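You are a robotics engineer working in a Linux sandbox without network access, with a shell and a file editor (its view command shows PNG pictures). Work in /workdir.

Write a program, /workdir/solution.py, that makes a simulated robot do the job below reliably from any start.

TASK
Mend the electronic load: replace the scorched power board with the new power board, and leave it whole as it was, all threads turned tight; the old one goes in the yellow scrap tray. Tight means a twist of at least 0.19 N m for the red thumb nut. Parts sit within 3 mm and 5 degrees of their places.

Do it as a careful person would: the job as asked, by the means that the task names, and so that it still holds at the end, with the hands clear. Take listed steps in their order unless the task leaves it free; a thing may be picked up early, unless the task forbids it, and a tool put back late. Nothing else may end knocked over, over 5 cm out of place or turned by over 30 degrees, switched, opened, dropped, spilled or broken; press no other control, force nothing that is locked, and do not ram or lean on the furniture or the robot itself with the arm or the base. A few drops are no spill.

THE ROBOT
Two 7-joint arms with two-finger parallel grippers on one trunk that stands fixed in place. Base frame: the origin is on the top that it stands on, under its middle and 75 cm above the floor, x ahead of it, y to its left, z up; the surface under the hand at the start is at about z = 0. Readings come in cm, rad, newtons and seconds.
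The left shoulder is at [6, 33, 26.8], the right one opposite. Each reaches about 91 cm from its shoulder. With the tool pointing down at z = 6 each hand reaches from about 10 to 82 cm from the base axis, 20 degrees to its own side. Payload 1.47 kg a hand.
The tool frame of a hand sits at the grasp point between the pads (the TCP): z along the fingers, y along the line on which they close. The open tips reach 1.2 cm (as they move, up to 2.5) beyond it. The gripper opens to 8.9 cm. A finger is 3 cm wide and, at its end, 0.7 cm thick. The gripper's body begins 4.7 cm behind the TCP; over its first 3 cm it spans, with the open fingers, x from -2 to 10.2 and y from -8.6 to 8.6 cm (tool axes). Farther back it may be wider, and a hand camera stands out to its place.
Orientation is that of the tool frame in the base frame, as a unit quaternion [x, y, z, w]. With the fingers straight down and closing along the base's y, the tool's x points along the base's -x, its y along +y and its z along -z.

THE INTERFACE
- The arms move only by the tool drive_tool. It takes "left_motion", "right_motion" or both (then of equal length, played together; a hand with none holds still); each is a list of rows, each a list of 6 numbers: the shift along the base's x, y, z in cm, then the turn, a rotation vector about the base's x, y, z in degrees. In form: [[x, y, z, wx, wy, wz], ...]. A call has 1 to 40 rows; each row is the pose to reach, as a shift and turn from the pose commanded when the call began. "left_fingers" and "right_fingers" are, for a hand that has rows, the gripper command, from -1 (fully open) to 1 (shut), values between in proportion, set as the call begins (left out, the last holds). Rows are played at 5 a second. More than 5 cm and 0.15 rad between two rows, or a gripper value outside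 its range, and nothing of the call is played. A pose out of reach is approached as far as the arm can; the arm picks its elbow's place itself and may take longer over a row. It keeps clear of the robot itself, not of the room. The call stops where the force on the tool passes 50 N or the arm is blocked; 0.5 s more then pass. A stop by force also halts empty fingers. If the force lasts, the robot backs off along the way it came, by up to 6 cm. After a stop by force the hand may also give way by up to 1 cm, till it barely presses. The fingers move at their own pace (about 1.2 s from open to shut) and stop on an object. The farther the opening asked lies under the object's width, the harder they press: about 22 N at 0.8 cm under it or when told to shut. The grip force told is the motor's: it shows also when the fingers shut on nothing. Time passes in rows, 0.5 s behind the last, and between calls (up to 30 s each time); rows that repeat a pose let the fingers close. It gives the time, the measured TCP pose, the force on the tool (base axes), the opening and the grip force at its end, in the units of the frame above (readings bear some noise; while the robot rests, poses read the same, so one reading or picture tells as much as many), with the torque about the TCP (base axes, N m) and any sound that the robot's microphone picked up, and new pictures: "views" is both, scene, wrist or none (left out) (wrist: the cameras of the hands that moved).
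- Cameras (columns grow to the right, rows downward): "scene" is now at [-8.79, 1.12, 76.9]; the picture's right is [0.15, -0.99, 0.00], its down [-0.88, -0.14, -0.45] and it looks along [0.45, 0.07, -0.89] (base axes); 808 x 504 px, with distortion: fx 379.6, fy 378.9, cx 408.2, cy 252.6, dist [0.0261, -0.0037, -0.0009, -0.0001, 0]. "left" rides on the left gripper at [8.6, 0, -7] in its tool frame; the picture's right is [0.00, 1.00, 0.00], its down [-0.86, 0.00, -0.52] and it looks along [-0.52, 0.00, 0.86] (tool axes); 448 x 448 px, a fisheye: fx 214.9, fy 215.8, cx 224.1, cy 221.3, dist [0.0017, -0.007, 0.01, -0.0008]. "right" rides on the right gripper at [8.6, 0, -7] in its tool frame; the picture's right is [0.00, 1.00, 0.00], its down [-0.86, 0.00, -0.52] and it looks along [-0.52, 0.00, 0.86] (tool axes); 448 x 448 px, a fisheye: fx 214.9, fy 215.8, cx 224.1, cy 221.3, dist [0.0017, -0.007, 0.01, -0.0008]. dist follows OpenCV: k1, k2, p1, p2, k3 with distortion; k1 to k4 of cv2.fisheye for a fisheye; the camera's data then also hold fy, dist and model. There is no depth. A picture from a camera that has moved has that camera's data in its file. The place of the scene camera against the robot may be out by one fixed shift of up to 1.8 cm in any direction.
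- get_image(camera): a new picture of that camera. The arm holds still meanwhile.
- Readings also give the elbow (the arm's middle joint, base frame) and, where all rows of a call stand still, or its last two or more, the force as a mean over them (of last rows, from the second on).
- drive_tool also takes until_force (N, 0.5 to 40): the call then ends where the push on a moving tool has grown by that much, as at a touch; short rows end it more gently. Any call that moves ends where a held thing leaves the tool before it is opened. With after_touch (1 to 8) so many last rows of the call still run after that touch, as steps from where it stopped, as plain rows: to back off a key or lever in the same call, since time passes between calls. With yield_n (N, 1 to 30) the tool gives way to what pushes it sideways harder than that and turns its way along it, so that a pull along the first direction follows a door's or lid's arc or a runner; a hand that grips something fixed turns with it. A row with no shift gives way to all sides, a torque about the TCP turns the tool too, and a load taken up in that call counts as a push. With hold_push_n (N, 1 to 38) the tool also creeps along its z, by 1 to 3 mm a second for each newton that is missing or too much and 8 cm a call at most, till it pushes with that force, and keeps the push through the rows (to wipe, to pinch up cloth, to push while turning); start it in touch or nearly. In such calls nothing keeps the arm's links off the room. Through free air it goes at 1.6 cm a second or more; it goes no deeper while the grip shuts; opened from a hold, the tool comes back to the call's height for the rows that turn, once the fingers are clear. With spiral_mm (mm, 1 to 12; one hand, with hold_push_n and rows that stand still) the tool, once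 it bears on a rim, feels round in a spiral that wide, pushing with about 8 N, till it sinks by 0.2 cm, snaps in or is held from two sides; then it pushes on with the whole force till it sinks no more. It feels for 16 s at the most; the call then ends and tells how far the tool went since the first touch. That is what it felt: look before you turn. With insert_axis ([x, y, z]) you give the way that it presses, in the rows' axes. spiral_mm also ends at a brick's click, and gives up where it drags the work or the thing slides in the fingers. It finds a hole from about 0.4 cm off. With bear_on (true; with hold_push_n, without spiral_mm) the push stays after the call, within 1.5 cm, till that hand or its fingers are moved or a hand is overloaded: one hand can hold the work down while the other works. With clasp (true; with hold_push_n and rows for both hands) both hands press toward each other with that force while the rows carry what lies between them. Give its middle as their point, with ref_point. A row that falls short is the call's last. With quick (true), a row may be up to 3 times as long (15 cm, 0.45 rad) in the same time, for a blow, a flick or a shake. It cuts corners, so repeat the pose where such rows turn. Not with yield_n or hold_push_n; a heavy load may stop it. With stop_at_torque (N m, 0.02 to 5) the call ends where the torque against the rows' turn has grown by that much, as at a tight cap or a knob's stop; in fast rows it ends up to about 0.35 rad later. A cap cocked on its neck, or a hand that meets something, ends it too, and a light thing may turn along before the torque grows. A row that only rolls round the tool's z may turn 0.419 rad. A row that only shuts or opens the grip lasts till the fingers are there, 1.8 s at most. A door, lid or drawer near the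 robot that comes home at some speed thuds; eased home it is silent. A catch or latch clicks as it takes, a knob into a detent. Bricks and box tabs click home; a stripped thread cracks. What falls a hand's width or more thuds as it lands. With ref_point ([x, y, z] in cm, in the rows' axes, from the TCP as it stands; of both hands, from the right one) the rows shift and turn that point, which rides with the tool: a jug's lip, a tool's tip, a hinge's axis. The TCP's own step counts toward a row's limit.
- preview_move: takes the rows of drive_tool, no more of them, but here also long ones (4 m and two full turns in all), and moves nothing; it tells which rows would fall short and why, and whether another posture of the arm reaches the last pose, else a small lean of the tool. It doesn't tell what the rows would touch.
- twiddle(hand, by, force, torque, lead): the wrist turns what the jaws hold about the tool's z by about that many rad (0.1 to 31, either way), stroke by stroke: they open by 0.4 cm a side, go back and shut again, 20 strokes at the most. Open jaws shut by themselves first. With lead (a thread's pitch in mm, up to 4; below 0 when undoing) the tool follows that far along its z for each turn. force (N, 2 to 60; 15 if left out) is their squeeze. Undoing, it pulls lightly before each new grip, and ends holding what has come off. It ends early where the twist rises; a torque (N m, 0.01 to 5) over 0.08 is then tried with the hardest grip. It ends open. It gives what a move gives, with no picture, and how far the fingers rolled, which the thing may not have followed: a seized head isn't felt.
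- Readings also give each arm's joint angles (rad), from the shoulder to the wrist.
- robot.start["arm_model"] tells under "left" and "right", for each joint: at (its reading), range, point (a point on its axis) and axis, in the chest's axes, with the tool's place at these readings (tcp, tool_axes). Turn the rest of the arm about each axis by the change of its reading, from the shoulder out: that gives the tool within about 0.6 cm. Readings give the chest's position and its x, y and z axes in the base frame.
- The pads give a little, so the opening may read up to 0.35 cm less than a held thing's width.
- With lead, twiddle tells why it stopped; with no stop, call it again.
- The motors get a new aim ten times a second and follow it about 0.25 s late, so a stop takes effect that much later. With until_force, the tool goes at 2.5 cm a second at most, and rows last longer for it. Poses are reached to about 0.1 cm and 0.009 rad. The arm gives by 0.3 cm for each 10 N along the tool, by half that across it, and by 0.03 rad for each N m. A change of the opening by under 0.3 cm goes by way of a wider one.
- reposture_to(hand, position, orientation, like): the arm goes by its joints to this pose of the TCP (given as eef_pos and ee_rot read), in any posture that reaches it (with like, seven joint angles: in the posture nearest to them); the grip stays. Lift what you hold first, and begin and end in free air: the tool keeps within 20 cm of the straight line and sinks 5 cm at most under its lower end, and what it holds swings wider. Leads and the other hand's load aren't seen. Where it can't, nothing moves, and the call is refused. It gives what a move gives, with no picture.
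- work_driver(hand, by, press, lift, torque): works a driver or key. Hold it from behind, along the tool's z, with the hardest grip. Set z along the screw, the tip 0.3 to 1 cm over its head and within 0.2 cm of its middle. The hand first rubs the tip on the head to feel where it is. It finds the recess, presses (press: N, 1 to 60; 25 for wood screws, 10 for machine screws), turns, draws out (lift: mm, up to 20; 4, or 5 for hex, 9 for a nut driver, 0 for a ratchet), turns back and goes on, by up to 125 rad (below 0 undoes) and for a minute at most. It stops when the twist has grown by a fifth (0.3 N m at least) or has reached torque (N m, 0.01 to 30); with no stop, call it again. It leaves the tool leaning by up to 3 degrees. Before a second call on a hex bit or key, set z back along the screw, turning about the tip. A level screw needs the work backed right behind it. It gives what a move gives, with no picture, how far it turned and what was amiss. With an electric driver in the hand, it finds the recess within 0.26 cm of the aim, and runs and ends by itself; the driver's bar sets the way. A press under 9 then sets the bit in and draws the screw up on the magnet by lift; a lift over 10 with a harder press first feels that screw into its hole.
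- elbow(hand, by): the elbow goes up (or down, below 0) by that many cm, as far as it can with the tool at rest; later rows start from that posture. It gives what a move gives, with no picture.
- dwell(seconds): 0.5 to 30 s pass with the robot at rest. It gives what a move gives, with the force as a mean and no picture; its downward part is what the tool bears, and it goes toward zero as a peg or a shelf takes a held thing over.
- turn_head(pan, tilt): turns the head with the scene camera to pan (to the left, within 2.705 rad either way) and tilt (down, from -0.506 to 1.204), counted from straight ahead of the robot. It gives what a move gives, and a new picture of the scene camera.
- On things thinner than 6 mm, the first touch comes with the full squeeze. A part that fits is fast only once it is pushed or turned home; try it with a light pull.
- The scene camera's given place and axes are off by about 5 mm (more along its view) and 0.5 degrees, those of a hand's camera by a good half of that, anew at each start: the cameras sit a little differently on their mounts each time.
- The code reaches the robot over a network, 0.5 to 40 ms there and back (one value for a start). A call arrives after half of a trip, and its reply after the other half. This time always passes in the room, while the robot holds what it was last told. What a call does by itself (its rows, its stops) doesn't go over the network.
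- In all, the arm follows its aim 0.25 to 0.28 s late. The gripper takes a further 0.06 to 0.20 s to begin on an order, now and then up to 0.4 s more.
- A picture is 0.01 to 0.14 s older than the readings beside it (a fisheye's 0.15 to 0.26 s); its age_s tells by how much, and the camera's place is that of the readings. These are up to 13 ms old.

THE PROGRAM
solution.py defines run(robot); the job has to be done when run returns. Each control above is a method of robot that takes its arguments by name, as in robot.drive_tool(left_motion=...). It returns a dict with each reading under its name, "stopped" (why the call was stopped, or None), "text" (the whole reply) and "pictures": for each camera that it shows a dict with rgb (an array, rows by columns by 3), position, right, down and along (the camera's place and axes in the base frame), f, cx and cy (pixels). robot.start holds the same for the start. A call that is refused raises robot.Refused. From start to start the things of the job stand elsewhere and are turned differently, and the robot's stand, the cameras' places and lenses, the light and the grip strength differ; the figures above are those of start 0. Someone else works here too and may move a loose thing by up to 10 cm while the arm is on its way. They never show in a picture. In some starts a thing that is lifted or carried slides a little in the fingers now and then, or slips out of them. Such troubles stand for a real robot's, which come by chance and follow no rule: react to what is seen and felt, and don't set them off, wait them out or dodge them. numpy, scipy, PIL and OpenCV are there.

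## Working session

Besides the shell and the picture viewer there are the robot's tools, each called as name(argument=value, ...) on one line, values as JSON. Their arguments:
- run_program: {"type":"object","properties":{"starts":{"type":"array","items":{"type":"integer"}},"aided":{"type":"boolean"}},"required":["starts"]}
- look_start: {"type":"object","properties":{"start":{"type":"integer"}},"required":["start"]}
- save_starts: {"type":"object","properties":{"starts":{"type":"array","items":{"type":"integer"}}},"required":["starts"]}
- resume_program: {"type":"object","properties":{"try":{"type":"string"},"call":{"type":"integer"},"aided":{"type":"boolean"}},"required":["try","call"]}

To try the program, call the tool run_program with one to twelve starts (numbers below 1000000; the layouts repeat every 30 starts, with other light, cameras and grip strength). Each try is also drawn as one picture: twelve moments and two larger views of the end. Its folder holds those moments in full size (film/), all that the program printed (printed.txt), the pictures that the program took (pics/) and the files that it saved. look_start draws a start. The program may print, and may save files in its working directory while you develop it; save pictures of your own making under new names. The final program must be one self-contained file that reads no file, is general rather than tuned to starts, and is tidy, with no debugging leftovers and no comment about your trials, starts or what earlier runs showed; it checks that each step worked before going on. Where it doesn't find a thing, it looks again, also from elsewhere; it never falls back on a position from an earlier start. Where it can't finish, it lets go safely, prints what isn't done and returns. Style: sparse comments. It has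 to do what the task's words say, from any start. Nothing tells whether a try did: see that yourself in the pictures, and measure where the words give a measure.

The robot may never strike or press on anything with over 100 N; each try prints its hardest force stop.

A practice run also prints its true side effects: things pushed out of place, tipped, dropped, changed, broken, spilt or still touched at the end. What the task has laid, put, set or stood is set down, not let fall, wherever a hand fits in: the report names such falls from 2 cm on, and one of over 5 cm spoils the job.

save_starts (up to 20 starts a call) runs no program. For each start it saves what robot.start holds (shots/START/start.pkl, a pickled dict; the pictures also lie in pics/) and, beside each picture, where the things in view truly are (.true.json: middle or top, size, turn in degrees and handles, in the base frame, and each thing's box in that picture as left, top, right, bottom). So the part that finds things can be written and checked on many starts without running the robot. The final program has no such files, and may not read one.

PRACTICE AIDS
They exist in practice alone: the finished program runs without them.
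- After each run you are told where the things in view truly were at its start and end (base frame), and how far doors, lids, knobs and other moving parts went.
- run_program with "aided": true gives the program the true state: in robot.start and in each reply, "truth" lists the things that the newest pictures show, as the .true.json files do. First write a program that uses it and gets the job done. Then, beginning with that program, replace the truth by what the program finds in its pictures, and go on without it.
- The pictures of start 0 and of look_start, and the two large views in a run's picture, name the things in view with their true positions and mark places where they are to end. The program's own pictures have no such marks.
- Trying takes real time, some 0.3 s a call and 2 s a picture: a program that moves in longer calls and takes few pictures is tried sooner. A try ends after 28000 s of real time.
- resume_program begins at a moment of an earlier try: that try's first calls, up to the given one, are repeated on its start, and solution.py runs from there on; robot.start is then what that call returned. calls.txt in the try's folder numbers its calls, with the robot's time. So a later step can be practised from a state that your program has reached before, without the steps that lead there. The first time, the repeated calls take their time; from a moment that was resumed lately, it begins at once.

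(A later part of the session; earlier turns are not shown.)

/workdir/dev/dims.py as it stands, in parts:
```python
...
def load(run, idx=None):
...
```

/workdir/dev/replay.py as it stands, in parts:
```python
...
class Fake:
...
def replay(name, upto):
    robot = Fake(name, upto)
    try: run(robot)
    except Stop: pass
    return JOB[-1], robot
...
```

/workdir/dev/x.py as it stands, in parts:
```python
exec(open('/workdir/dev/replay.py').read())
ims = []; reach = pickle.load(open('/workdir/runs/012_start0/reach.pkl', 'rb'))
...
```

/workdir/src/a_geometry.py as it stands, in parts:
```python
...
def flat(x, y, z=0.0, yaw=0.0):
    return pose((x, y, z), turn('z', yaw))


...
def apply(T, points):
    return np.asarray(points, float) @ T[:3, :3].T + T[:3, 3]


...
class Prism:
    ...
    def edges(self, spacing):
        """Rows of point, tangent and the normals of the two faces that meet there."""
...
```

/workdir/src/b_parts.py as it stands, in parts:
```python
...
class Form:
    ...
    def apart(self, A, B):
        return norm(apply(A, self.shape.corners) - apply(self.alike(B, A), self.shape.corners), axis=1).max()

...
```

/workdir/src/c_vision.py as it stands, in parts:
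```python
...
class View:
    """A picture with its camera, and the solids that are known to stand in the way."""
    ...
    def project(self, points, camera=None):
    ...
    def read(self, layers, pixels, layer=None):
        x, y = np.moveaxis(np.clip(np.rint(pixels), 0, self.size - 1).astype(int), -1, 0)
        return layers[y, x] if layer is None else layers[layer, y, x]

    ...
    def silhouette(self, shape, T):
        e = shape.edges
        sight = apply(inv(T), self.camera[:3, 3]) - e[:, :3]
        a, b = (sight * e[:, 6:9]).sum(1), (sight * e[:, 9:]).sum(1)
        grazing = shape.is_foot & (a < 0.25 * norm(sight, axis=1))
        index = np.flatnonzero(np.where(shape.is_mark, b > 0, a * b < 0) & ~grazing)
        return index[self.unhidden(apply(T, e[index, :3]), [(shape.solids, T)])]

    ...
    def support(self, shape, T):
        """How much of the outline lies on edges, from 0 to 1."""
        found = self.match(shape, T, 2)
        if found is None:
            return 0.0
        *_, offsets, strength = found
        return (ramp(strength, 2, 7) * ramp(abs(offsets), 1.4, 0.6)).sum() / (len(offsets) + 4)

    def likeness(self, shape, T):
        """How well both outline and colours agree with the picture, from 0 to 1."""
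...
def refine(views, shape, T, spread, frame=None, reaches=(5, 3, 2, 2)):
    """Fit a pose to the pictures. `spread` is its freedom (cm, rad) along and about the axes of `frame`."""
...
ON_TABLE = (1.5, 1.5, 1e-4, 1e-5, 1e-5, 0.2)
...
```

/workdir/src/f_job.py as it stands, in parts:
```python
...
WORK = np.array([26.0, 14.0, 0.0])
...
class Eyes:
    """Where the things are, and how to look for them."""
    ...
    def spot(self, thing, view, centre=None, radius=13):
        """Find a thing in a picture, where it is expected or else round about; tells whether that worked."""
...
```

```bash
cd /workdir; grep -v " go \[" runs/016_start33/notes.txt | cut -c1-260 | sed -n '100,135p'; for s in 31 34 37; do echo == $s; grep -v " go \[" runs/016_start$s/notes.txt | cut -c1-220 | grep -B16 -A2 -m1 TROUBLE; done
```

```text
 261   24  382.5 grasp scorched board [0 0 0]
 262   24  382.5 travel 0 11 top 10.8
 264   24  386.8 TRUE [(off,scraptray,([-2.13,-1.96,-0.]),-90,0),(off,newboard,([-0.22,-0.69,-0.03]),0,0)]
 264   25  386.8 spot load [0.95] [36.08 18.98  0.  ] -0.2 0.06
 270   25  392.5 travel 0 9 top 9.2
 274   25  397.6 TRUE [(off,scraptray,([-2.13,-1.96,-0.]),-90,0),(off,newboard,([-0.22,-0.69,-0.03]),0,0),(HELD,scorchedboard,([0.06,-0.01,-0.04]),0,0,0)]
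 274   26  397.6 hold scorched board [0.52 0.46] [-0.08  0.   -0.14] [-0.01 -3.08  0.03]
 274   26  397.6 spot scrap tray [0.59 0.74 0.83 0.5  0.79 0.51 0.41] [24.93 15.14 -0.  ] 10.1 3.17
 277   26  397.6 travel 0 21 top 9.1
 278   26  402.5 ODD [('right hand out of reach, approached as far as the arm can', 'row 18 (row 18: the arm would meet the other arm; short by 1.2 cm and 0.157 rad)')]
 278   26  402.5 TROUBLE scorched board the hand did not get where it was sent
 279   26  403.2 ODD [('right hand out of reach, approached as far as the arm can', 'row 1 (row 1: the arm would meet the other arm; short by 0.4 cm and 0.0 rad)')]
 282   26  403.2 travel 0 7 top 9.8
 283   26  406.2 TROUBLE scorched board the hand did not get where it was sent
 287   26  408.3 travel 0 2 top 6.7
 289   26  409.8 TRUE [(off,scraptray,([-2.03,1.16,0.]),-89,0),(off,newboard,([-0.22,-0.69,-0.03]),0,0),(HELD,scorchedboard,([0.06,0.04,-0.71]),1,11,0),(off,rightspacer,([0.65,0.72,-0.4]),0,90)]
 289   27  409.8 hold scorched board [0.32 0.42] [-0.15  0.    0.61] [-0.04  6.76  0.05]
 289   27  409.8 vacant 473 0.004228329809725159
 291   27  414.7 lower scorched board True 0.12 [0.16 0.16]
 295   27  418.8 TRUE [(off,scraptray,([-2.03,1.16,0.]),-89,0),(off,newboard,([-0.22,-0.69,-0.03]),0,0),(off,rightspacer,([0.65,0.72,-0.4]),0,90)]
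 295   28  418.8 spot scorched board [0.74] [23.01 33.09 -0.  ] -136.3 0.18
 295   28  418.8 TROUBLE scorched board the scorched board needs another grip
 299   28  421.3 grasp scorched board [-90   0   0]
 300   28  421.3 travel 0 13 top 9.2
 302   28  425.2 TRUE [(off,scraptray,([-2.03,1.16,0.]),-89,0),(off,newboard,([-0.22,-0.69,-0.03]),0,0),(off,rightspacer,([0.65,0.72,-0.4]),0,90)]
 302   29  425.2 spot scorched board [0.7] [23.03 33.08  0.  ] -136.4 0.02
 308   29  430.7 travel 0 21 top 9.4
 312   29  438.5 TRUE [(off,scraptray,([-2.03,1.16,0.]),-89,0),(off,newboard,([-0.22,-0.69,-0.03]),0,0),(HELD,scorchedboard,([0.03,0.02,-0.03]),0,0,0),(off,rightspacer,([0.65,0.72,-0.4]),0,90)]
 312   30  438.5 hold scorched board [0.41 0.45] [ 0.09  0.01 -0.12] [-0.02  1.23 -0.05]
 312   30  438.5 spot scrap tray [0.33 0.73 0.72 0.37 0.65 0.14 0.37] [23.01 16.24 -0.  ] 100.6 12.54
 314   30  438.5 travel 0 11 top 9.4
 318   30  444.9 TRUE [(off,newboard,([-0.22,-0.69,-0.03]),0,0),(HELD,scorchedboard,([0.02,-0.,-0.05]),1,0,0),(off,rightspacer,([0.65,0.72,-0.4]),0,90)]
 318   31  444.9 hold scorched board [0.66 0.65] [ 0.06  0.01 -0.07] [-0.02  0.5   0.02]
 318   31  444.9 spot scrap tray [0.65] [22.75 16.28 -0.  ] -79.4 0.27
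 320   31  449.9 lower scorched board True -0.01 [0.32 0.63]
 324   31  453.8 TRUE [(off,newboard,([-0.22,-0.69,-0.03]),0,0),(off,rightspacer,([0.65,0.72,-0.4]),0,90)]
== 31
 380   35  532.9 lower heat sink True 2.91 [ 0.61 -0.91]
 382   35  534.8 lower heat sink True 2.91 [ 0.18 -0.84]
 384   35  536.9 lower heat sink True 2.89 [ 0.18 -0.88]
 386   35  538.9 lower heat sink True 2.9 [-0.15 -0.84]
 390   35  544.3 lower heat sink True 3.92 [1.55 0.7 ]
 393   35  546.5 TRUE [(HELD,heatsink,([-0.04,-0.02,-0.02]),0,0,0),(off,fan,([-3.44,3.77,0.01]),1,0)]
 393   36  546.5 hold heat sink [0.5 0.5] [0.01 0.03 0.01] [-0.11  0.28  0.17]
 393   36  546.5 spot load [0.97] [35.95 19.01 -0.  ] -0.9 0.04
 395   36  549.6 lower heat sink True 4.0 [-1.3  -0.87]
 398   36  553.5 lower heat sink True 3.97 [0.36 2.39]
 401   36  557.2 lower heat sink True 3.95 [ 0.36 -1.64]
 404   36  561.0 lower heat sink True 3.98 [-1.74  0.82]
 407   36  563.3 TRUE [(HELD,heatsink,([0.01,-0.03,-0.03]),0,0,0),(off,fan,([-3.44,3.77,0.01]),1,0)]
 407   37  563.3 hold heat sink [0.5  0.49] [-0.    0.03  0.03] [-0.15  0.05  0.2 ]
 407   37  563.3 spot load [0.94] [35.95 19.04 -0.  ] -0.6 0.07
 409   37  566.4 lower heat sink True 3.96 [ 1.83 -0.66]
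 409   37  566.4 TROUBLE heat sink the heat sink does not go onto its place
 412   37  568.5 travel 0 3 top 15.7
 414   37  570.1 TRUE [(HELD,heatsink,([-0.03,0.05,0.01]),0,0,0),(off,fan,([-3.44,3.77,0.01]),1,0)]
== 34
 221   19  331.5 spot load [0.96] [35.99 19.05 -0.  ] -0.5 0.05
 228   19  338.9 travel 0 24 top 13.6
 230   19  344.9 TRUE [(HELD,rightspacer,([-0.01,0.02,-0.04]),0,0,0)]
 230   20  344.9 hold right spacer [0.15 0.12] [ 0.64  0.01 -1.04] [-0.01 -7.94  0.  ]
 230   20  344.9 vacant 218 0.0
 232   20  349.8 lower right spacer True 0.01 [ 0.74 -0.4 ]
 236   21  353.7 spot right spacer [0.68] [12.08 11.    0.  ] -1.7 0.08
 236   21  353.7 STEP take off the heat sink
 237   21  353.7 grasp heat sink [0 0 0]
 238   21  353.7 travel 0 14 top 12.1
 242   21  360.2 TRUE [(off,fan,([6.61,-0.15,0.01]),2,0)]
 242   22  360.2 spot load [0.98] [35.9  19.02 -0.  ] -0.5 0.09
 248   22  368.3 travel 0 16 top 13.6
 250   22  372.7 TRUE [(HELD,heatsink,([-0.05,-0.01,-0.01]),0,0,0),(off,fan,([6.61,-0.15,0.01]),2,0)]
 250   23  372.7 hold heat sink [0.47 0.47] [ 0.02  0.02 -0.03] [-0.07 -0.31  0.05]
 250   23  372.7 vacant 848 0.6686320754716981
 250   23  372.7 TROUBLE heat sink something is in the way of the heat sink
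 253   23  374.9 travel 0 18 top 10.0
 255   23  379.6 TRUE [(HELD,heatsink,([-0.03,0.04,-0.01]),1,0,0),(off,fan,([6.61,-0.15,0.01]),2,0)]
== 37
 286   24  498.5 spot heat sink [0.61] [31.12 14.99  0.  ] 89.6 0.14
 286   24  498.5 STEP put the scorched board in the tray
 289   24  498.5 grasp scorched board [-90   0   0]
 290   24  498.5 travel 0 30 top 12.7
 293   25  507.0 spot load [0.93] [31.1  29.03 -0.  ] -0.2 0.06
 299   25  513.0 travel 0 23 top 13.4
 301   25  518.7 TRUE [(HELD,scorchedboard,([-0.08,0.06,-0.05]),0,0,0)]
 301   26  518.7 hold scorched board [0.65 0.67] [ 0.08  0.01 -0.16] [-0.03  0.8   0.03]
 301   26  518.7 spot scrap tray [0.8] [12.72 10.89  0.  ] -4.5 0.45
 303   26  524.0 lower scorched board True -0.01 [-0.33  0.16]
 307   27  528.0 spot scorched board [0.89] [13.46 10.81  0.4 ] -5.0 0.08
 307   27  528.0 STEP fit the new board
 320   27  528.0 grasp new board [90 25  0]
 321   27  528.0 travel 0 9 top 6.6
 323   28  531.3 spot new board [0.95] [18.38 29.54  0.  ] 161.1 0.22
 329   28  537.0 travel 0 31 top 9.7
 330   28  544.3 TROUBLE new board it slipped out of the fingers
 332   28  547.8 hunt new board
 334   28  547.8 travel 0 5 top 16.0
```

```bash
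cd /workdir; echo HOLDS; for d in runs/016_*; do grep -h " hold " $d/notes.txt | awk -v d=${d##*_} '{print d, $0}' ; done | python3 -c "
import sys,re
for l in sys.stdin:
    m=re.search(r'hold (.*?) \[(.*?)\]',l)
    k,s=map(float,m.group(2).split())
    if s>k+0.08: print(l.strip()[:150])
"; echo TWISTS; grep -h twists runs/016_*/notes.txt | cut -c1-150; echo; grep -n "HELD_\|^ON_\|ANYHOW" src/c_vision.py
```

```text
HOLDS
start26   96    8  142.8 hold left nut [0.49 0.66] [-0.15 -0.    0.07] [0.   1.88 0.  ]
start26  169   11  262.4 hold right nut [0.52 0.72] [-0.23 -0.02  0.18] [-0.01  1.41  0.  ]
start26  188   14  288.6 hold fan [0.05 0.47] [0.   0.01 0.67] [-0.05 -0.55  0.27]
start26  312   33  447.1 hold heat sink [0.56 0.68] [ 0.12 -0.02 -0.02] [0.03 0.74 0.3 ]
start26  317   34  452.5 hold heat sink [0.59 0.67] [ 0.12 -0.02 -0.04] [0.02 0.67 0.28]
start26  381   43  538.4 hold fan [0.09 0.74] [ 0.02 -0.03  0.51] [0.1  0.69 0.32]
start26  478   50  678.3 hold left nut [0.55 0.73] [0.09 0.   0.06] [-0.01  2.85  0.  ]
start31   96    8  141.9 hold left nut [0.45 0.6 ] [ 0.13  0.02 -0.  ] [0.01 1.09 0.  ]
start31  169   11  260.2 hold right nut [0.36 0.46] [ 0.31  0.01 -0.2 ] [0.01 1.16 0.  ]
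start31  290   29  425.2 hold new board [0.55 0.72] [-0.04  0.02  0.13] [-0.03 -1.07 -0.07]
start33  233   20  345.8 hold right spacer [0.3  0.47] [-0.11 -0.01 -0.07] [ 0.02 -2.65  0.  ]
start33  289   27  409.8 hold scorched board [0.32 0.42] [-0.15  0.    0.61] [-0.04  6.76  0.05]
start33  342   35  475.6 hold new board [0.46 0.69] [-0.23  0.01  0.08] [ 0.   -0.98 -0.06]
start34  378   43  532.2 hold fan [0.6  0.68] [-0.09  0.02  0.01] [-0.09  0.36  0.16]
start37  124    8  253.1 hold left nut [0.59 0.78] [-0.14  0.01  0.12] [0.  1.9 0. ]
start37  259   20  456.2 hold right spacer [0.29 0.42] [-0.04  0.01 -0.16] [ 0.01 -3.02 -0.  ]
start37  471   46  742.0 hold fan [0.08 0.7 ] [-0.02  0.02  0.51] [-0.03 -0.03  0.05]
start38   96    8  144.2 hold left nut [0.39 0.49] [-0.06 -0.01  0.23] [-0.   3.3  0. ]
start38  169   11  265.8 hold right nut [0.41 0.52] [-0.03 -0.02  0.25] [-0.01  4.79  0.  ]
start38  209   17  319.9 hold left spacer [0.3  0.42] [ 0.15 -0.01 -0.15] [ 0.   -2.49  0.  ]
start38  230   20  347.2 hold right spacer [0.15 0.33] [ 0.57 -0.   -0.7 ] [-0.01 -5.46  0.  ]
start42   96    8  141.7 hold left nut [0.48 0.61] [-0.15 -0.02  0.19] [-0.01  2.2  -0.01]
start42  209   17  313.3 hold left spacer [0.09 0.41] [ 0.08 -0.02  0.1 ] [-0.01 -0.98 -0.  ]
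start42  230   20  339.9 hold right spacer [0.11 0.41] [ 0.19 -0.01 -0.02] [-0.01 -2.    0.  ]
start45  124    8  241.7 hold left nut [0.57 0.75] [0.08 0.01 0.15] [-0.    5.85  0.  ]
start45  197   11  360.7 hold right nut [0.45 0.68] [-0.03 -0.    0.2 ] [ 0.    2.11 -0.  ]
start45  301   26  503.8 hold scorched board [0.51 0.65] [-0.09  0.   -0.03] [-0.04  0.33  0.08]
start45  323   29  535.4 hold new board [0.61 0.71] [-0.08 -0.01  0.01] [-0.07  0.87  0.07]
start45  399   39  631.5 hold left spacer [0.15 0.28] [ 0.75 -0.01 -0.99] [ 0.01 -4.53 -0.01]
start47  230   17  335.3 hold left spacer [0.25 0.37] [ 0.09  0.   -0.05] [-0.01 -2.35  0.  ]
start47  318   31  440.7 hold new board [0.59 0.74] [-0.08  0.    0.11] [ 0.04 -1.27 -0.14]
start47  337   34  463.0 hold heat sink [0.31 0.46] [ 0.13  0.01 -0.05] [-0.02 -1.17  0.03]
start53  472   47  580.9 hold fan [0.09 0.74] [-0.03  0.02  0.56] [-0.11 -0.36  0.15]
start53  495   51  605.3 hold right nut [0.67 0.76] [0.   0.01 0.09] [-0.  2.  0.]
TWISTS
 459   47  657.1 twists [0.2  0.27 0.32 0.3 ] 28.4
 536   50  778.2 twists [-0.01  0.    0.05 -0.01  0.01 -0.02  0.01  0.04  0.    0.01  0.    0.06  0.03] 27.8
 556   50  796.4 twists [0.1  0.07 0.08 0.13 0.25 0.21 0.26 0.21 0.2  0.17 0.34 0.28 0.34] 27.4
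 558   51  768.9 twists [0.02 0.12 0.13 0.11 0.04 0.22 0.28 0.37] 23.2
 631   54  879.1 twists [0.08 0.22 0.24 0.34 0.38] 23.0
 455   46  649.9 twists [0.2  0.15 0.12 0.03 0.21 0.29 0.23 0.27 0.33] 22.9
 530   49  760.3 twists [ 0.03  0.06  0.    0.01 -0.02  0.    0.02  0.04  0.02  0.01 -0.01  0.04  0.04] 22.8
 550   49  778.6 twists [0.22 0.15 0.22 0.16 0.14 0.1  0.04 0.18 0.25 0.27 0.28 0.23 0.19] 22.7
 556   50  865.3 twists [0.09 0.16 0.1  0.27 0.16 0.15 0.15 0.07 0.28 0.27 0.32] 28.1
 648   53 1075.0 twists [0.07 0.14 0.17 0.25 0.36 0.41] 28.0
 480   46  674.4 twists [0.11 0.06 0.12 0.15 0.17 0.25 0.33 0.38] 28.5
 558   49  788.1 twists [0.05 0.16 0.11 0.22 0.25 0.25 0.19 0.1  0.09 0.14 0.32 0.35] 27.7
 497   45  780.0 twists [0.08 0.04 0.15 0.23 0.08 0.04 0.14 0.24 0.26 0.25 0.33] 27.7
 592   48  988.5 twists [0.09 0.06 0.12 0.15 0.13 0.23 0.32 0.32] 28.2
 480   46  666.8 twists [0.07 0.1  0.13 0.12 0.09 0.04 0.06 0.25 0.29 0.34] 20.5
 575   49  796.8 twists [0.16 0.12 0.12 0.11 0.17 0.2  0.25 0.29 0.35] 21.0
 550   51  697.7 twists [0.16 0.28 0.34 0.36] 26.1
 626   54  811.5 twists [0.07 0.15 0.15 0.11 0.08 0.19 0.17 0.25 0.28 0.29] 25.6

236:ON_TABLE = (1.5, 1.5, 1e-4, 1e-5, 1e-5, 0.2)
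237:ON_LEDGE = (1.5, 1.5, 0.01, 1e-5, 1e-5, 0.3)
238:ANYHOW = (2, 2, 2, 0.3, 0.3, 0.3)
239:ON_SEAT = (0.05, 0.05, 0.1, 0.01, 0.01, 0.01)
240:HELD_FAST = (0.01, 0.01, 0.01, 0.001, 0.001, 0.001)
241:HELD_LOOSE = (0.5, 0.01, 0.5, 0.002, 0.3, 0.003)
```

```bash
cd /workdir; grep -v "TRUE" runs/016_start31/notes.txt | cut -c1-200 | grep -A26 "STEP fit the heat sink"; echo ...;  grep -v "TRUE" runs/016_start31/notes.txt | cut -c1-200 | grep -A22 "TROUBLE heat"; echo; head -8 runs/016_start33/notes.txt | cut -c1-220; ls runs/016_start33 runs/016_start33/pics | head -24
```

```text
 296   30  433.2 STEP fit the heat sink
 298   30  433.2 grasp heat sink [180  15   0]
 299   30  433.2 travel 0 25 top 10.9
 301   30  440.5 go [14.08 14.91  6.71] -181 err [-0.33 -0.36  0.37] [ 0.02  0.07 -0.16] None
 302   31  440.5 spot heat sink [0.54 0.46 0.71 0.32 0.38 0.42 0.27] [25.02 10.1  -0.  ] -0.2 11.54
 304   31  440.5 grasp heat sink [0 0 0]
 305   31  440.5 travel 0 24 top 6.7
 307   31  447.4 go [25.02 10.1   6.45] 0 err [ 0.3   0.31 -0.57] [ 0.23  0.34 -0.14] None
 308   32  447.4 spot heat sink [0.54 0.39 0.49 0.38 0.39 0.37 0.  ] [24.98 10.09 -0.  ] -0.0 0.06
 309   32  449.1 go [24.98 10.09  5.95] 0 err [ 0.16 -0.68  0.43] [ 0.34 -0.23  0.24] None
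 314   32  453.9 travel 0 19 top 13.7
 315   32  458.6 go [37.4  18.98 13.7 ] -1 err [-0.61 -0.63 -0.1 ] [ 0.11 -0.12  0.  ] None
 316   33  458.6 hold heat sink [0.5 0.5] [-0.    0.03  0.05] [-0.09  0.1   0.23]
 316   33  458.6 spot load [0.9] [35.83 19.   -0.  ] -0.6 0.15
 317   33  459.9 go [37.25 18.98 13.  ] -1 err [-0.19 -0.32  0.2 ] [0.   0.   0.01] None
 318   33  461.7 lower heat sink True 3.97 [-0.22  0.51]
 320   33  464.0 go [37.24 18.97 13.7 ] -1 err [0.56 0.16 0.1 ] [0.   0.   0.01] None
 321   34  464.0 hold heat sink [0.52 0.52] [-0.02  0.02 -0.  ] [-0.09  0.24  0.24]
 321   34  464.0 spot load [0.95] [35.97 19.   -0.  ] -0.8 0.16
 322   34  465.2 go [37.38 18.98 13.  ] -1 err [ 0.65 -0.19  0.2 ] [0.   0.   0.19] None
 323   34  468.0 lower heat sink True 2.93 [0.15 0.58]
 325   34  469.9 lower heat sink True 2.93 [0.15 0.58]
 327   34  471.9 lower heat sink True 2.89 [ 0.05 -0.06]
 329   34  473.9 lower heat sink True 2.92 [0.05 0.14]
 331   34  475.9 lower heat sink True 2.94 [0.15 0.11]
 333   34  477.8 lower heat sink True 2.91 [ 0.05 -0.16]
 336   34  481.3 go [37.49 18.98 13.  ] -1 err [-0.05 -0.49 -0.1 ] [-0.   -0.11  0.19] None
...
 409   37  566.4 TROUBLE heat sink the heat sink does not go onto its place
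 412   37  568.5 travel 0 3 top 15.7
 413   37  570.1 go [37.37 19.   13.7 ] -1 err [ 0.2  -0.53  0.1 ] [-0.11  0.12  0.03] None
 414   38  570.1 hold heat sink [0.51 0.5 ] [-0.    0.03  0.02] [-0.16  0.05  0.21]
 414   38  570.1 spot load [0.93] [35.95 19.02 -0.  ] -0.6 0.02
 415   38  571.4 go [37.37 19.   13.  ] -1 err [ 0.52 -0.03 -0.6 ] [-0.11  0.12 -0.03] None
 416   38  574.1 lower heat sink True 2.89 [-0.05  0.03]
 418   38  576.2 lower heat sink True 2.85 [ 0.05 -0.2 ]
 420   38  580.6 lower heat sink True -0.01 [0.05 0.5 ]
 423   38  584.4 go [37.38 19.01 11.69] -1 err [-0.33  0.33 -0.8 ] [-0.09  0.09 -0.13] None
 424   39  584.4 spot load [0.95] [35.94 19.01 -0.  ] -0.7 0.02
 424   39  584.4 seat heat sink 0.52 [-0.02  0.1   0.02] [-0.03 -0.46 -0.33]
 424   39  584.4 STEP fit the right spacer
 426   39  584.4 grasp right spacer [320   0   0]
 427   39  584.4 travel 0 15 top 12.7
 428   39  588.5 go [22.04  0.12  6.4 ] -40 err [-0.04 -0.61 -0.27] [ 0.1  -0.4  -0.23] None
 429   40  588.5 spot right spacer [0.76] [22.07  0.11 -0.  ] 2.7 0.03
 430   40  589.6 go [22.07  0.11  5.9 ] -40 err [ 0.02 -0.45  0.03] [ 0.1  -0.4  -0.12] None
 435   40  594.0 travel 0 21 top 13.6
 436   40  599.2 go [37.28 13.42 13.57] -91 err [0.11 0.62 0.2 ] [-0.   -0.16  0.05] None
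 437   41  599.2 hold right spacer [0.17 0.19] [-0.08 -0.01  0.12] [0.01 0.01 0.  ]
 437   41  599.2 spot load [0.98] [35.99 19.02 -0.  ] -0.5 0.08
 438   41  600.5 go [37.31 13.42 12.87] -91 err [-0.21 -0.84  0.6 ] [-0.   -0.16 -0.04] None

   1   -1    3.0 go [ 34. -22.  37.] 0 err [-0.6  0.7 -0.1] [0. 0. 0.] None
   6    0   16.0 spot load [0.71 0.62 0.72 0.62 0.69 0.4 ] [34.77 19.91 -0.  ] 0.4 False
   6    0   16.0 spot scrap tray [0.5  0.49 0.54 0.53 0.54 0.48] [23.74 19.04  0.  ] 11.1 False
   6    0   16.0 spot new board [0.81 0.8  0.8  0.26 0.31 0.79] [29.22  2.23 -0.  ] -130.5 False
   8    0   16.0 travel 0 22 top 37.0
   9    0   25.1 go [36.96 24.69 15.5 ] 10 err [-0.12 -0.63 -0.4 ] [ 0.    0.   -0.24] None
  10    0   25.1 TRUE [(off,scraptray,([-0.84,-2.74,-0.]),90,0),(off,newboard,([0.88,-1.53,-0.03]),-1,0),(off,scorchedboard,([1.23,-0.91,-0.03]),0,0),(off,heatsink,([1.23,-0.92,0.]),0,0),(off,fan,([1.23,-0.92,0.01]),0,0)
  10    1   25.1 cal view 0.79
runs/016_start33:
calls.txt
film
film.png
log.pkl
notes.txt
pics
printed.txt
shots.pkl
solution.py

runs/016_start33/pics:
000_left.json
000_left.png
000_right.json
000_right.png
000_scene.json
000_scene.png
007_scene.json
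007_scene.png
008_scene.json
008_scene.png
013_right.json
013_right.png
```

```bash
cd /workdir; sed -n 1,241p src/c_vision.py
```

```text
# ---------------------------------------------------------------- pictures

OPPONENTS = np.array([[1 / 3, 1 / 3, 1 / 3], [1.2, -1.2, 0], [0.7, 0.7, -1.4]], np.float32)


def ramp(value, zero, one):
    return np.clip((value - zero) / (one - zero), 0, 1)


class View:
    """A picture with its camera, and the solids that are known to stand in the way."""

    def __init__(self, picture, mount=np.eye(4)):
        axes = Rotation.from_matrix(np.transpose([picture['right'], picture['down'], picture['along']]))
        self.told = pose(picture['position'], axes.as_matrix())
        self.camera = self.told @ mount
        self.fisheye = picture['model'] == 'fisheye'
        self.focal, self.centre = np.array([picture['f'], picture['fy']]), np.array([picture['cx'], picture['cy']])
        self.dist = picture['dist']
        self.blockers = []
        rgb = np.asarray(picture['rgb'], np.float32)
        self.size = np.array(rgb.shape[1::-1])
        self.image = cv2.GaussianBlur(rgb @ OPPONENTS.T, (0, 0), 0.6)
        self.classify(rgb)
        self.responses = None

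    def classify(self, rgb):
        """Colours are judged against the blue table, which takes out the light and the colour cast."""
        logs = np.log(cv2.GaussianBlur(rgb, (0, 0), 0.7) + 12)
        light, u, v = logs.mean(2), logs[..., 0] - logs[..., 1], logs[..., 2] - logs[..., 1]
        around = np.array([[x, y, 0] for x in range(0, 50) for y in range(-15, 35)], float)
        pixels = self.project(around)
        samples = np.array([self.read(a, pixels[self.inside(pixels)]) for a in (light, u, v)])
        blue = (samples[0] > 3.8) & (samples[1] < -0.05) & (samples[2] > 0.07)
        if blue.sum() < 20:
            raise Trouble('the table does not show in the picture')
        light, u, v = (a - np.median(sample[blue]) for a, sample in zip((light, u, v), samples))
        plain = ramp(abs(u + v), 0.4, 0.2) * ramp(u - v, 1.1, 0.8)
        self.table = ramp(u - v, 0.26, 0.16) * ramp(abs(u + v), 0.3, 0.15) * ramp(light, -1.2, -0.9)
        self.pale = plain * ramp(u - v, 0.2, 0.3) * ramp(light, -0.2, 0)
        grey = plain * ramp(u - v, 0.08, 0.22)
        self.colours = np.stack([
            ramp(u + v, 0.35, 0.7) * ramp(u, 0.5, 0.8), ramp(v, -0.5, -0.7) * ramp(u, 0, 0.15) * ramp(u, 0.75, 0.6),
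            ramp(u + v, -0.25, -0.45) * ramp(u, 0.25, 0.1), grey * ramp(light, -0.5, -0.1),
            ramp(light, -0.1, -0.4) * ramp(u - v, 0.05, 0.2), grey,
            plain * np.maximum(ramp(u - v, 0.05, 0.2), 0.4)])

    def project(self, points, camera=None):
        camera = self.camera if camera is None else camera
        q = (points - camera[:3, 3]) @ camera[:3, :3]
        r, k = np.hypot(q[..., 0], q[..., 1]) + 1e-12, self.dist
        if self.fisheye:
            a = np.arctan2(r, q[..., 2])
            s = np.minimum(a * a, 2)
            bent = a * (1 + s * (k[0] + s * (k[1] + s * (k[2] + s * k[3]))))
        else:
            a = np.minimum(r / np.maximum(q[..., 2], 1e-6), 2.5)
            bent = a * (1 + a * a * (k[0] + a * a * k[1]))
        return q[..., :2] * (bent / r)[..., None] * self.focal + self.centre

    def inside(self, pixels):
        ok = ((pixels > 5) & (pixels < self.size - 6)).all(-1)
        return ok & (norm(pixels - self.centre, axis=-1) < 225) if self.fisheye else ok

    def read(self, layers, pixels, layer=None):
        x, y = np.moveaxis(np.clip(np.rint(pixels), 0, self.size - 1).astype(int), -1, 0)
        return layers[y, x] if layer is None else layers[layer, y, x]

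    def unhidden(self, points, blockers):
        free = np.ones(len(points), bool)
        for solids, T in blockers:
            back = inv(T)
            local, eye = apply(back, points), apply(back, self.camera[:3, 3])
            for solid in solids:
                free &= ~solid.hides(local, eye)
        return free

    def seen(self, points, own):
        return self.inside(self.project(points)) & self.unhidden(points, own + self.blockers)

    def silhouette(self, shape, T):
        e = shape.edges
        sight = apply(inv(T), self.camera[:3, 3]) - e[:, :3]
        a, b = (sight * e[:, 6:9]).sum(1), (sight * e[:, 9:]).sum(1)
        grazing = shape.is_foot & (a < 0.25 * norm(sight, axis=1))
        index = np.flatnonzero(np.where(shape.is_mark, b > 0, a * b < 0) & ~grazing)
        return index[self.unhidden(apply(T, e[index, :3]), [(shape.solids, T)])]

    def facing(self, shape, T):
        spots = shape.spots
        sight = apply(inv(T), self.camera[:3, 3]) - spots[:, :3]
        spots = spots[(sight * spots[:, 3:6]).sum(1) > 0.3 * norm(sight, axis=1)]
        return spots[self.unhidden(apply(T, spots[:, :3]), [(shape.solids, T)])]

    def match(self, shape, T, reach):
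        """For the outline in sight: its points, their pixels, outward normals, and the nearest edges' offset and strength."""
        index = self.silhouette(shape, T)
        index = index[self.seen(apply(T, shape.edges[index, :3]), [])]
        if len(index) < 6:
            return None
        e, tones = shape.edges[index], shape.tones[index]
        pixels = self.project(apply(T, e[:, :3]))
        along = self.project(apply(T, e[:, :3] + 0.01 * e[:, 3:6])) - pixels
        along /= norm(along, axis=1)[:, None] + 1e-12
        out = self.project(apply(T, e[:, :3] + 0.01 * (e[:, 6:9] + e[:, 9:] * ~shape.is_mark[index, None]))) - pixels
        normals = along[:, ::-1] * [1, -1]
        normals *= np.sign((normals * out).sum(1))[:, None]
        t = np.arange(-reach - 1, reach + 1.01, 0.5)
        grids = [(pixels + s * along)[:, None] + t[:, None] * normals[:, None] for s in (-1, 0, 1)]
        profile = np.mean([cv2.remap(self.image, g.astype(np.float32), None, cv2.INTER_CUBIC) for g in grids], 0)
        step = profile[:, :-2] - profile[:, 2:]
        g = np.where(tones.any(1)[:, None], np.maximum((step * tones[:, None]).sum(2), 0), norm(step, axis=2))
        t, left, mid, right = t[2:-2], g[:, :-2], g[:, 1:-1], g[:, 2:]
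        merit = np.where((mid >= left) & (mid > right), np.sqrt(mid) * np.exp(-0.5 * (t / (0.6 * reach)) ** 2), 0)
        best = np.arange(len(e)), merit.argmax(1)
        a, b, c, found = left[best], mid[best], right[best], merit[best] > 0
        offsets = t[best[1]] + 0.25 * (a - c) / np.minimum(a - 2 * b + c, -1e-9)
        return e[:, :3], pixels, normals, np.where(found, offsets, 0), np.where(found, b, 0)

    def support(self, shape, T):
        """How much of the outline lies on edges, from 0 to 1."""
        found = self.match(shape, T, 2)
        if found is None:
            return 0.0
        *_, offsets, strength = found
        return (ramp(strength, 2, 7) * ramp(abs(offsets), 1.4, 0.6)).sum() / (len(offsets) + 4)

    def likeness(self, shape, T):
        """How well both outline and colours agree with the picture, from 0 to 1."""
        spots = self.facing(shape, T)
        spots = spots[self.seen(apply(T, spots[:, :3]), [])]
        if len(spots) < 2:
            return 0.0
        kinds = spots[:, 6].astype(int)
        agree = self.read(self.colours, self.project(apply(T, spots[:, :3])), kinds)
        return self.support(shape, T) * np.mean([agree[kinds == k].mean() for k in set(kinds)]) ** 0.7

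    def edge_responses(self):
        if self.responses is None:
            gx, gy = (cv2.Sobel(self.image, cv2.CV_32F, *d, scale=1 / 8) for d in ((1, 0), (0, 1)))
            xx, yy, xy = (gx * gx).sum(2), (gy * gy).sum(2), (gx * gy).sum(2)
            angle, strength = 0.5 * np.arctan2(2 * xy, xx - yy), ramp(np.hypot(xx - yy, 2 * xy) ** 0.5, 2, 10)
            bins = [np.float32(strength * np.cos(angle - k * np.pi / 8) ** 10) for k in range(8)]
            self.responses = np.stack([cv2.GaussianBlur(cv2.dilate(b, np.ones((3, 3))), (0, 0), 1.2) for b in bins])
        return self.responses

    def guesses(self, shape, rests, centre, radius, ground=None, count=6):
        """Likely poses of a shape in one of the given rests, within a radius of a place."""
        step = 2.5 * norm(self.camera[:3, 3] - [*centre[:2], 0]) / self.focal[0]
        ticks = np.arange(-math.ceil(radius / step), math.ceil(radius / step) + 1) * step
        grid = np.array([[x, y, 0] for x in ticks for y in ticks if math.hypot(x, y) <= radius + step / 2])
        grid += [*centre[:2], 0]
        if ground is not None:
            grid[:, 2] = ground(grid)
        sight = grid + [0, 0, rests[0][2, 3] + shape.middle[2]]
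        grid = grid[self.inside(self.project(sight))]
        if not len(grid):
            return []
        ranked = []
        for rest in rests:
            T = pose(grid.mean(0)) @ rest
            spots = self.facing(shape, T)
            if not len(spots):
                continue
            kinds = spots[:, 6].astype(int)
            colour = 0
            for k in set(kinds):
                some = spots[kinds == k, :3]
                some = some[np.linspace(0, len(some) - 1, min(len(some), 7)).astype(int)]
                colour += self.read(self.colours[k], self.project(grid[:, None] + apply(rest, some))).mean(1)
            colour /= len(set(kinds))
            keep = np.argsort(-colour)[:600]
            keep = keep[colour[keep] > 0.3]
            if not len(keep):
                continue
            e = shape.edges[self.silhouette(shape, pose(grid[keep].mean(0)) @ rest)]
            e = e[np.linspace(0, len(e) - 1, min(len(e), 60)).astype(int)]
            points = grid[keep, None] + apply(rest, e[:, :3])
            pixels = self.project(points)
            along = self.project(points + 0.05 * e[:, 3:6] @ rest[:3, :3].T) - pixels
            bins = np.rint(np.arctan2(along[..., 0], -along[..., 1]) * 8 / np.pi).astype(int) % 8
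            merit = (self.read(self.edge_responses(), pixels, bins) * self.inside(pixels)).mean(1) * colour[keep]
            ranked += [(merit[i], pose(grid[keep[i]]) @ rest) for i in np.argsort(-merit)[:25]]
        chosen, probes = [], shape.corners[::max(1, len(shape.corners) // 12)]
        for _, T in sorted(ranked, key=lambda r: -r[0]):
            if len(chosen) < count and all(abs(apply(T, probes) - apply(C, probes)).max() > 2.5 * step for C in chosen):
                chosen.append(T)
        return chosen


def solve(jacobian, offsets, strength, reach, now, spread):
    """One robust step for parameters that stand at `now` and are expected within `spread` of zero."""
    prior, step = (0.6 / np.asarray(spread)) ** 2, np.zeros(len(now))
    for scale in (2, 1.5, 1, 1, 1):
        w = ramp(strength, 0, 12) ** 2 / (1 + ((jacobian @ step - offsets) / (0.25 * scale * reach ** 0.7)) ** 2)
        step = np.linalg.solve(jacobian.T @ (jacobian * w[:, None]) + np.diag(prior), jacobian.T @ (w * offsets) - prior * now)
    return now + step


def refine(views, shape, T, spread, frame=None, reaches=(5, 3, 2, 2)):
    """Fit a pose to the pictures. `spread` is its freedom (cm, rad) along and about the axes of `frame`."""
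    frame = pose(apply(T, shape.middle)) if frame is None else frame
    local, x = inv(frame) @ T, np.zeros(6)
    for reach in reaches:
        rows = []
        for view in views:
            found = view.match(shape, frame @ twist(x) @ local, reach)
            if found is not None:
                points, pixels, normals, offsets, strength = found
                moved = [view.project(apply(frame @ twist(x + d) @ local, points)) for d in np.eye(6) * 1e-5]
                rows.append(np.c_[((np.array(moved) - pixels) * normals).sum(2).T / 1e-5, offsets, strength])
        if not rows:
            break
        rows = np.vstack(rows)
        x = solve(rows[:, :6], rows[:, 6], rows[:, 7], reach, x, spread)
    return frame @ twist(x) @ local


def calibrate(views, shape, poses):
    """The error of the hand camera's mount and the shape's one true pose, from its apparent pose in each view."""
    marks = [view.match(shape, T, 2) for view, T in zip(views, poses)]

    def misfit(x):
        T, mount = flat(*(poses[0][:2, 3] + x[6:8]), 0, heading(poses[0][:, 0]) + x[8]), twist(x[:6])
        return np.concatenate([((view.project(apply(T, points), view.told @ mount) - pixels) * normals).sum(1) - offsets
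                               for view, (points, pixels, normals, offsets, _) in zip(views, marks)])

    weights = ramp(np.concatenate([m[4] for m in marks]), 0, 12)
    usual = np.repeat([0.5, 0.006], 3)
    x = least_squares(lambda x: np.r_[misfit(x) * weights, x[:6] / usual], np.zeros(9), loss='soft_l1', f_scale=0.5).x
    return twist(x[:6]), flat(*(poses[0][:2, 3] + x[6:8]), 0, heading(poses[0][:, 0]) + x[8])


ON_TABLE = (1.5, 1.5, 1e-4, 1e-5, 1e-5, 0.2)
ON_LEDGE = (1.5, 1.5, 0.01, 1e-5, 1e-5, 0.3)
ANYHOW = (2, 2, 2, 0.3, 0.3, 0.3)
ON_SEAT = (0.05, 0.05, 0.1, 0.01, 0.01, 0.01)
HELD_FAST = (0.01, 0.01, 0.01, 0.001, 0.001, 0.001)
HELD_LOOSE = (0.5, 0.01, 0.5, 0.002, 0.3, 0.003)
```

```bash
cd /workdir; python3 -c "
import cv2
a=cv2.imread('runs/016_start33/pics/008_scene.png')
cv2.imwrite('v/a.png',cv2.resize(a,None,fx=1.4,fy=1.4))"; cat dev/replay.py; cat dev/rec.py; grep -h "spot scrap tray" runs/01[56]*/notes.txt | cut -c1-130 | awk '$3<20'
```

```text
"""usage: exec; job, robot = replay(run, upto) replays recorded replies until call number upto"""
import pickle, glob, sys, time
JOB = []
VERBOSE = [False]
def note(*a):
    if VERBOSE[0]: print(*a)
for f in sorted(glob.glob('/workdir/src/*.py')): exec(compile(open(f).read(), f, 'exec'))
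np.set_printoptions(precision=2, suppress=True, linewidth=200)
class Stop(BaseException): pass
class Fake:
    class Refused(Exception): pass
    def __init__(s, run, upto):
        s.start, s.log = pickle.load(open(f'/workdir/runs/{run}/log.pkl', 'rb')); s.i = 0; s.upto = upto
        s.shots = {x[2]['call']: x for x in pickle.load(open(f'/workdir/runs/{run}/shots.pkl', 'rb'))}
    def __getattr__(s, name):
        def g(**k):
            if s.i >= min(s.upto, len(s.log)): raise Stop
            n, kk, r = s.log[s.i]; s.i += 1
            if n != name: print('DIVERGED', s.i, n, name); raise Stop
            if isinstance(r, str) and r.startswith('REFUSED'): raise s.Refused(r)
            if name == 'preview_move': return {'text': r}
            if name == 'get_image': return {'pictures': s.shots[s.i][2]['pictures']}
            return r
        return g
def replay(name, upto):
    robot = Fake(name, upto)
    try: run(robot)
    except Stop: pass
    return JOB[-1], robot
def showmap(job, name='a.png', extra=()):
    h = job.bench.heights(job.standing())
    im = cv2.applyColorMap(np.uint8(np.sqrt(h / 30) * 255), cv2.COLORMAP_JET); im[job.bench.bare & (h == 0)] = 255
    for pts in extra: im[cells(pts)] = (0, 0, 255)
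    im = cv2.resize(np.ascontiguousarray(im[::-1, ::-1]), None, fx=2, fy=2, interpolation=cv2.INTER_NEAREST); cv2.imwrite('/workdir/v/' + name, im); return im


# ---- practice recorder ----
import pickle as _pk, traceback as _tb, time as _time
np.set_printoptions(precision=2, suppress=True, linewidth=200)
JOB, _NOTES, _REC, LIMIT, DROPS = [], [], [], [1100], [0, 0]
def note(*a):
    r = _REC[0]
    _NOTES.append('%4d %4d %6.1f ' % (len(r.log), len(r.shots) - 1, r.last['clock']) + ' '.join(str(x) for x in a))
class _Rec:
    def __init__(s, robot):
        s._r = robot; s.start = robot.start; s.Refused = robot.Refused; s.log = []; s.shots = []; s.last = robot.start; s.drops = 0; s.rng = np.random.default_rng(int(abs(robot.start['right_eef_pos'][0] * 1000 + robot.start['left_eef_pos'][1] * 100)))
    def __getattr__(s, name):
        f = getattr(s._r, name)
        def g(**k):
            if s.last['clock'] > LIMIT[0]: raise RuntimeError('practice time limit')
            try: r = s.maybe_drop(f, k) if name == 'drive_tool' else f(**k)
            except s.Refused as e:
                s.log.append((name, k, 'REFUSED ' + str(e))); note('REFUSED', name, e); raise
            lite = {a: b for a, b in r.items() if a not in ('pictures', 'truth', 'text')}
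            if name not in ('get_image', 'preview_move'): s.last = r
            s.log.append((name, k, lite if name != 'preview_move' else r['text']))
            odd = [a for a in lite if a not in s.start and not any(w in a for w in ('mean force', 'joints allow', 'taken', 'stopped in'))]
            if odd and name != 'preview_move': note('ODD', [(a, lite[a]) for a in odd])
            if name == 'get_image':
                j = JOB[0] if JOB else None
                state = j and dict(mount=j.mount, held=j.held and j.held.name, hold=j.hold, poses={t.name: (t.pose, t.seated, t.forms.index(t.form), t.lost) for t in (j.load, j.tray, *j.parts)})
                if r.get('truth') and j and j.bench: s.compare(j, r['truth'])
                for cam in r['pictures']:
                    s.shots.append((_NOTES[-1][17:] if _NOTES else '', cam, {'pictures': r['pictures'], 'truth': r.get('truth'), 'call': len(s.log), 'state': state}, {a: b for a, b in s.last.items() if a not in ('pictures', 'truth', 'text', 'arm_model')}))
            return r
        return g
    def compare(s, j, truth):
        names = {'nut': 'red thumb nut', 'spacer': 'white spacer', 'fan': 'cooling fan', 'sink': 'heat sink', 'scorched': 'scorched power board', 'new': 'new power board', 'tray': 'yellow scrap tray'}
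        out = []
        for t in (j.tray, *j.parts):
            if t.pose is None: continue
            T = j.arm.tool @ j.hold if t is j.held else t.pose
            m = apply(T, t.shape.middle); n = next(v for a, v in names.items() if a in t.name)
            c = [x for x in truth if x['name'] == n and 'centre' in x]
            if not c: continue
            x = min(c, key=lambda x: norm(x['centre'] - m)); d = x['centre'] - m
            if t.round and norm(d) > 3 and not t.lost: continue
            dy = wrap(x['yaw'] + 90 - heading(T[:, 0]), t.period) if not t.round else 0
            if t is j.held: out.append(('HELD', t.name, d @ j.arm.tool[:3, :3], round(dy), x['tilt'], round(tilt(T))))
            elif t.lost or norm(d) > (0.6 if t in (j.tray, j.new) and not t.seated else 0.2) or abs(dy) > 2.5 or x['tilt'] > 2: out.append(('LOST' if t.lost else 'off', t.name, np.array(x['centre']) if t.lost else d, round(dy), x['tilt']))
        if out: note('TRUE', str(out).replace('array', '').replace("'", '').replace(' ', ''))
    def maybe_drop(s, f, k):
        j = JOB[0]; rows = k.get('right_motion', [])
        if not (DROPS[0] and j.held and j.arm.holding and len(rows) > 6 and 'until_force' not in k and 'stop_at_torque' not in k and (j.arm.tool @ j.hold)[2, 3] > 0.7 and norm(rows[-1][:3]) > 3): return f(**k)
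        if s.rng.random() > DROPS[0] or s.drops >= DROPS[1]: return f(**k)
        s.drops += 1; n = int(s.rng.integers(2, len(rows) - 1))
        f(**{**k, 'right_motion': rows[:n]})
        step = [float(a - b) for a, b in zip(rows[n][:3], rows[n - 1][:3])] + [0, 0, 0]
        f(right_motion=[[a * t for a in step] for t in (0.3, 0.8, 1.3, 1.3)], right_fingers=gripper_command(j.width + 0.7))
        r = dict(f(right_motion=[[0] * 6], right_fingers=1.0)); r['stopped'] = 'the held thing left the tool'
        note('TEST DROP', j.held.name, r['right_eef_pos'])
        return r
    def save(s):
        _pk.dump(s.shots, open('shots.pkl', 'wb')); _pk.dump(({a: b for a, b in s.start.items() if a != 'pictures'}, s.log), open('log.pkl', 'wb'))
        open('notes.txt', 'w').write('\n'.join(_NOTES) + '\n')
_run = run
def run(robot):
    r = _Rec(robot); _REC[:] = [r]
    try: _run(r)
    except Exception:
        note(_tb.format_exc()); print(_tb.format_exc()[-400:])
    finally: r.save()
   6    0   13.4 spot scrap tray [0.72 0.61 0.71 0.61 0.71 0.61] [41.07  5.3  -0.  ] -0.1 False
   6    0   15.4 spot scrap tray [0.65 0.65 0.79 0.8  0.43 0.65] [42.56  4.87 -0.  ] -179.7 False
   6    0   16.0 spot scrap tray [0.5  0.51 0.53 0.53 0.52 0.48] [23.74 19.05  0.  ] 11.2 False
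   6    0   15.7 spot scrap tray [0.7  0.71 0.71 0.72 0.47 0.71] [36.3   0.12 -0.  ] 4.7 False
   6    0   15.7 spot scrap tray [0.73 0.72 0.72 0.42 0.74 0.75] [37.24  0.64 -0.  ] 86.2 False
   6    0   13.2 spot scrap tray [0.64 0.82 0.81 0.64 0.63 0.64] [42.44  3.84 -0.  ] 0.1 False
   6    0   15.2 spot scrap tray [0.52 0.52 0.52 0.77 0.77 0.52] [36.71 13.96 -0.  ] 0.8 False
   6    0   15.5 spot scrap tray [0.65 0.65 0.65 0.65 0.4  0.65] [33.32  4.82 -0.  ] 179.9 False
   6    0   15.9 spot scrap tray [0.7  0.7  0.7  0.41 0.7  0.71] [24.14  2.53  0.  ] 175.9 False
   6    0   16.3 spot scrap tray [0.49 0.49 0.32 0.49 0.47 0.48] [24.29 14.41 -0.  ] -15.0 False
   6    0   13.4 spot scrap tray [0.73 0.61 0.72 0.62 0.72 0.61] [41.07  5.3  -0.  ] 0.0 False
   6    0   15.3 spot scrap tray [0.66 0.8  0.79 0.65 0.44 0.66] [42.56  4.87 -0.  ] -179.8 False
   6    0   16.0 spot scrap tray [0.5  0.49 0.54 0.53 0.54 0.48] [23.74 19.04  0.  ] 11.1 False
   6    0   15.9 spot scrap tray [0.72 0.73 0.72 0.73 0.47 0.73] [36.3   0.11 -0.  ] 4.6 False
   6    0   15.7 spot scrap tray [0.75 0.75 0.74 0.76 0.42 0.38] [37.23  0.62 -0.  ] 85.6 False
   6    0   13.8 spot scrap tray [0.65 0.8  0.8  0.65 0.65 0.66] [42.45  3.84 -0.  ] 0.0 False
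   6    0   15.0 spot scrap tray [0.53 0.54 0.52 0.78 0.78 0.54] [36.7  13.96 -0.  ] 0.7 False
   6    0   15.4 spot scrap tray [0.64 0.64 0.65 0.65 0.64 0.46] [31.92  4.82 -0.  ] 179.9 False
   6    0   16.0 spot scrap tray [0.71 0.71 0.68 0.41 0.71 0.22] [25.    2.46  0.  ] 175.8 False
```

View /workdir/v/a.png

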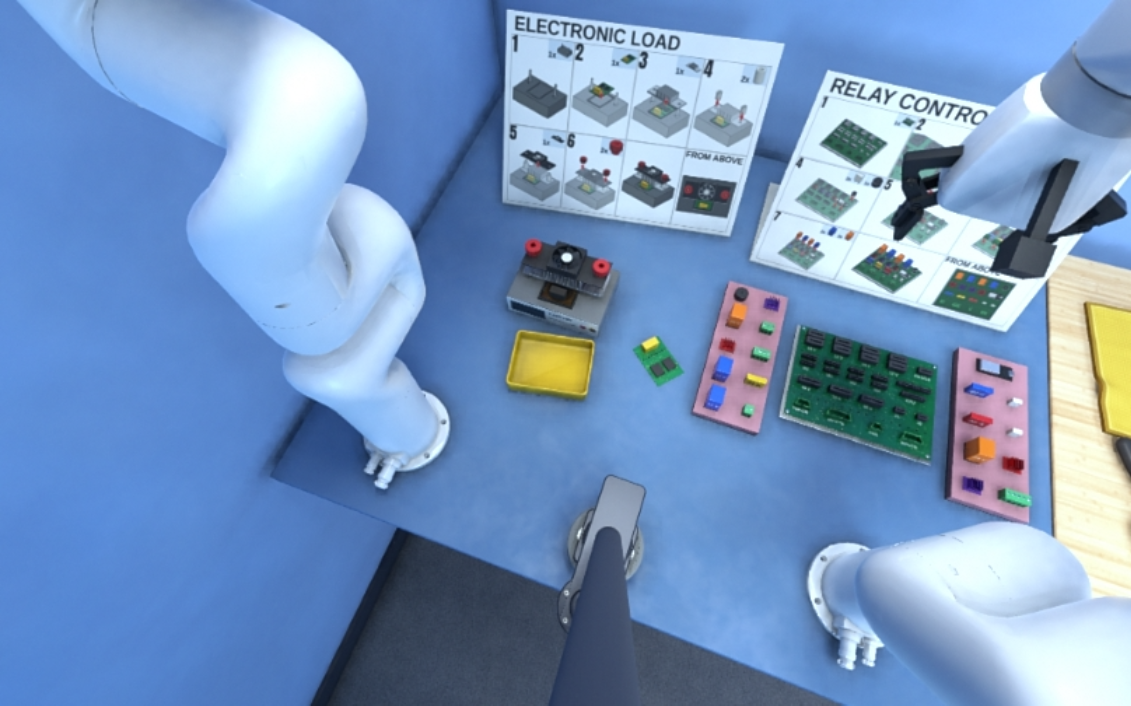

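```bash
cd /workdir; cat > dev/z.py <<'E'
exec(open('/workdir/dev/replay.py').read())
for run_ in sorted(glob.glob('runs/01[3456]_*')):
    try: sh = pickle.load(open(run_+'/shots.pkl','rb'))
    except Exception: continue
    if not sh or sh[0][1] != 'scene' or not sh[0][2]['truth']: continue
    p = sh[0][2]['pictures']['scene']; t = [x for x in sh[0][2]['truth'] if 'scrap tray' in x['name']]
    if not t: continue
    t = t[0]
    v = View(p); job = Eyes(Fake(run_[5:], 0)); v.hand = []
    job.spot(job.load, v, WORK, 34); t0=time.time()
    ok = job.spot(job.tray, v, WORK, 34); t0=time.time()-t0
    shape = job.tray.shape
    T = flat(*t['centre'][:2], 0, t['yaw']+90); T = refine([v], shape, T, ON_TABLE, reaches=(10,8,5,3,2,2))
    print(run_[5:], ok, round(v.likeness(shape, job.tray.pose),2), round(v.support(shape, job.tray.pose),2), 'apart', round(job.tray.apart(T, job.tray.pose),2), 'true', round(v.likeness(shape, T),2), round(v.support(shape, T),2), round(t0,1))
    if run_.endswith('016_start33'):
        im = np.ascontiguousarray(p['rgb'][..., ::-1]); im = cv2.resize(im, None, fx=6, fy=6)
        for TT, c in ((T,(0,255,0)),(job.tray.pose,(0,0,255))):
            for q in v.project(apply(TT, shape.edges[v.silhouette(shape, TT), :3])): cv2.circle(im, tuple(np.int32(q*6+3).tolist()), 2, c, -1)
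        y = cv2.resize(np.uint8(v.colours[1]*255), None, fx=6, fy=6)[..., None].repeat(3, 2)
        cv2.imwrite('v/a.png', np.hstack([im[1300:1850, 2050:2700], y[1300:1850, 2050:2700]]))
E
python3 dev/z.py
```

```text
(no output)
```

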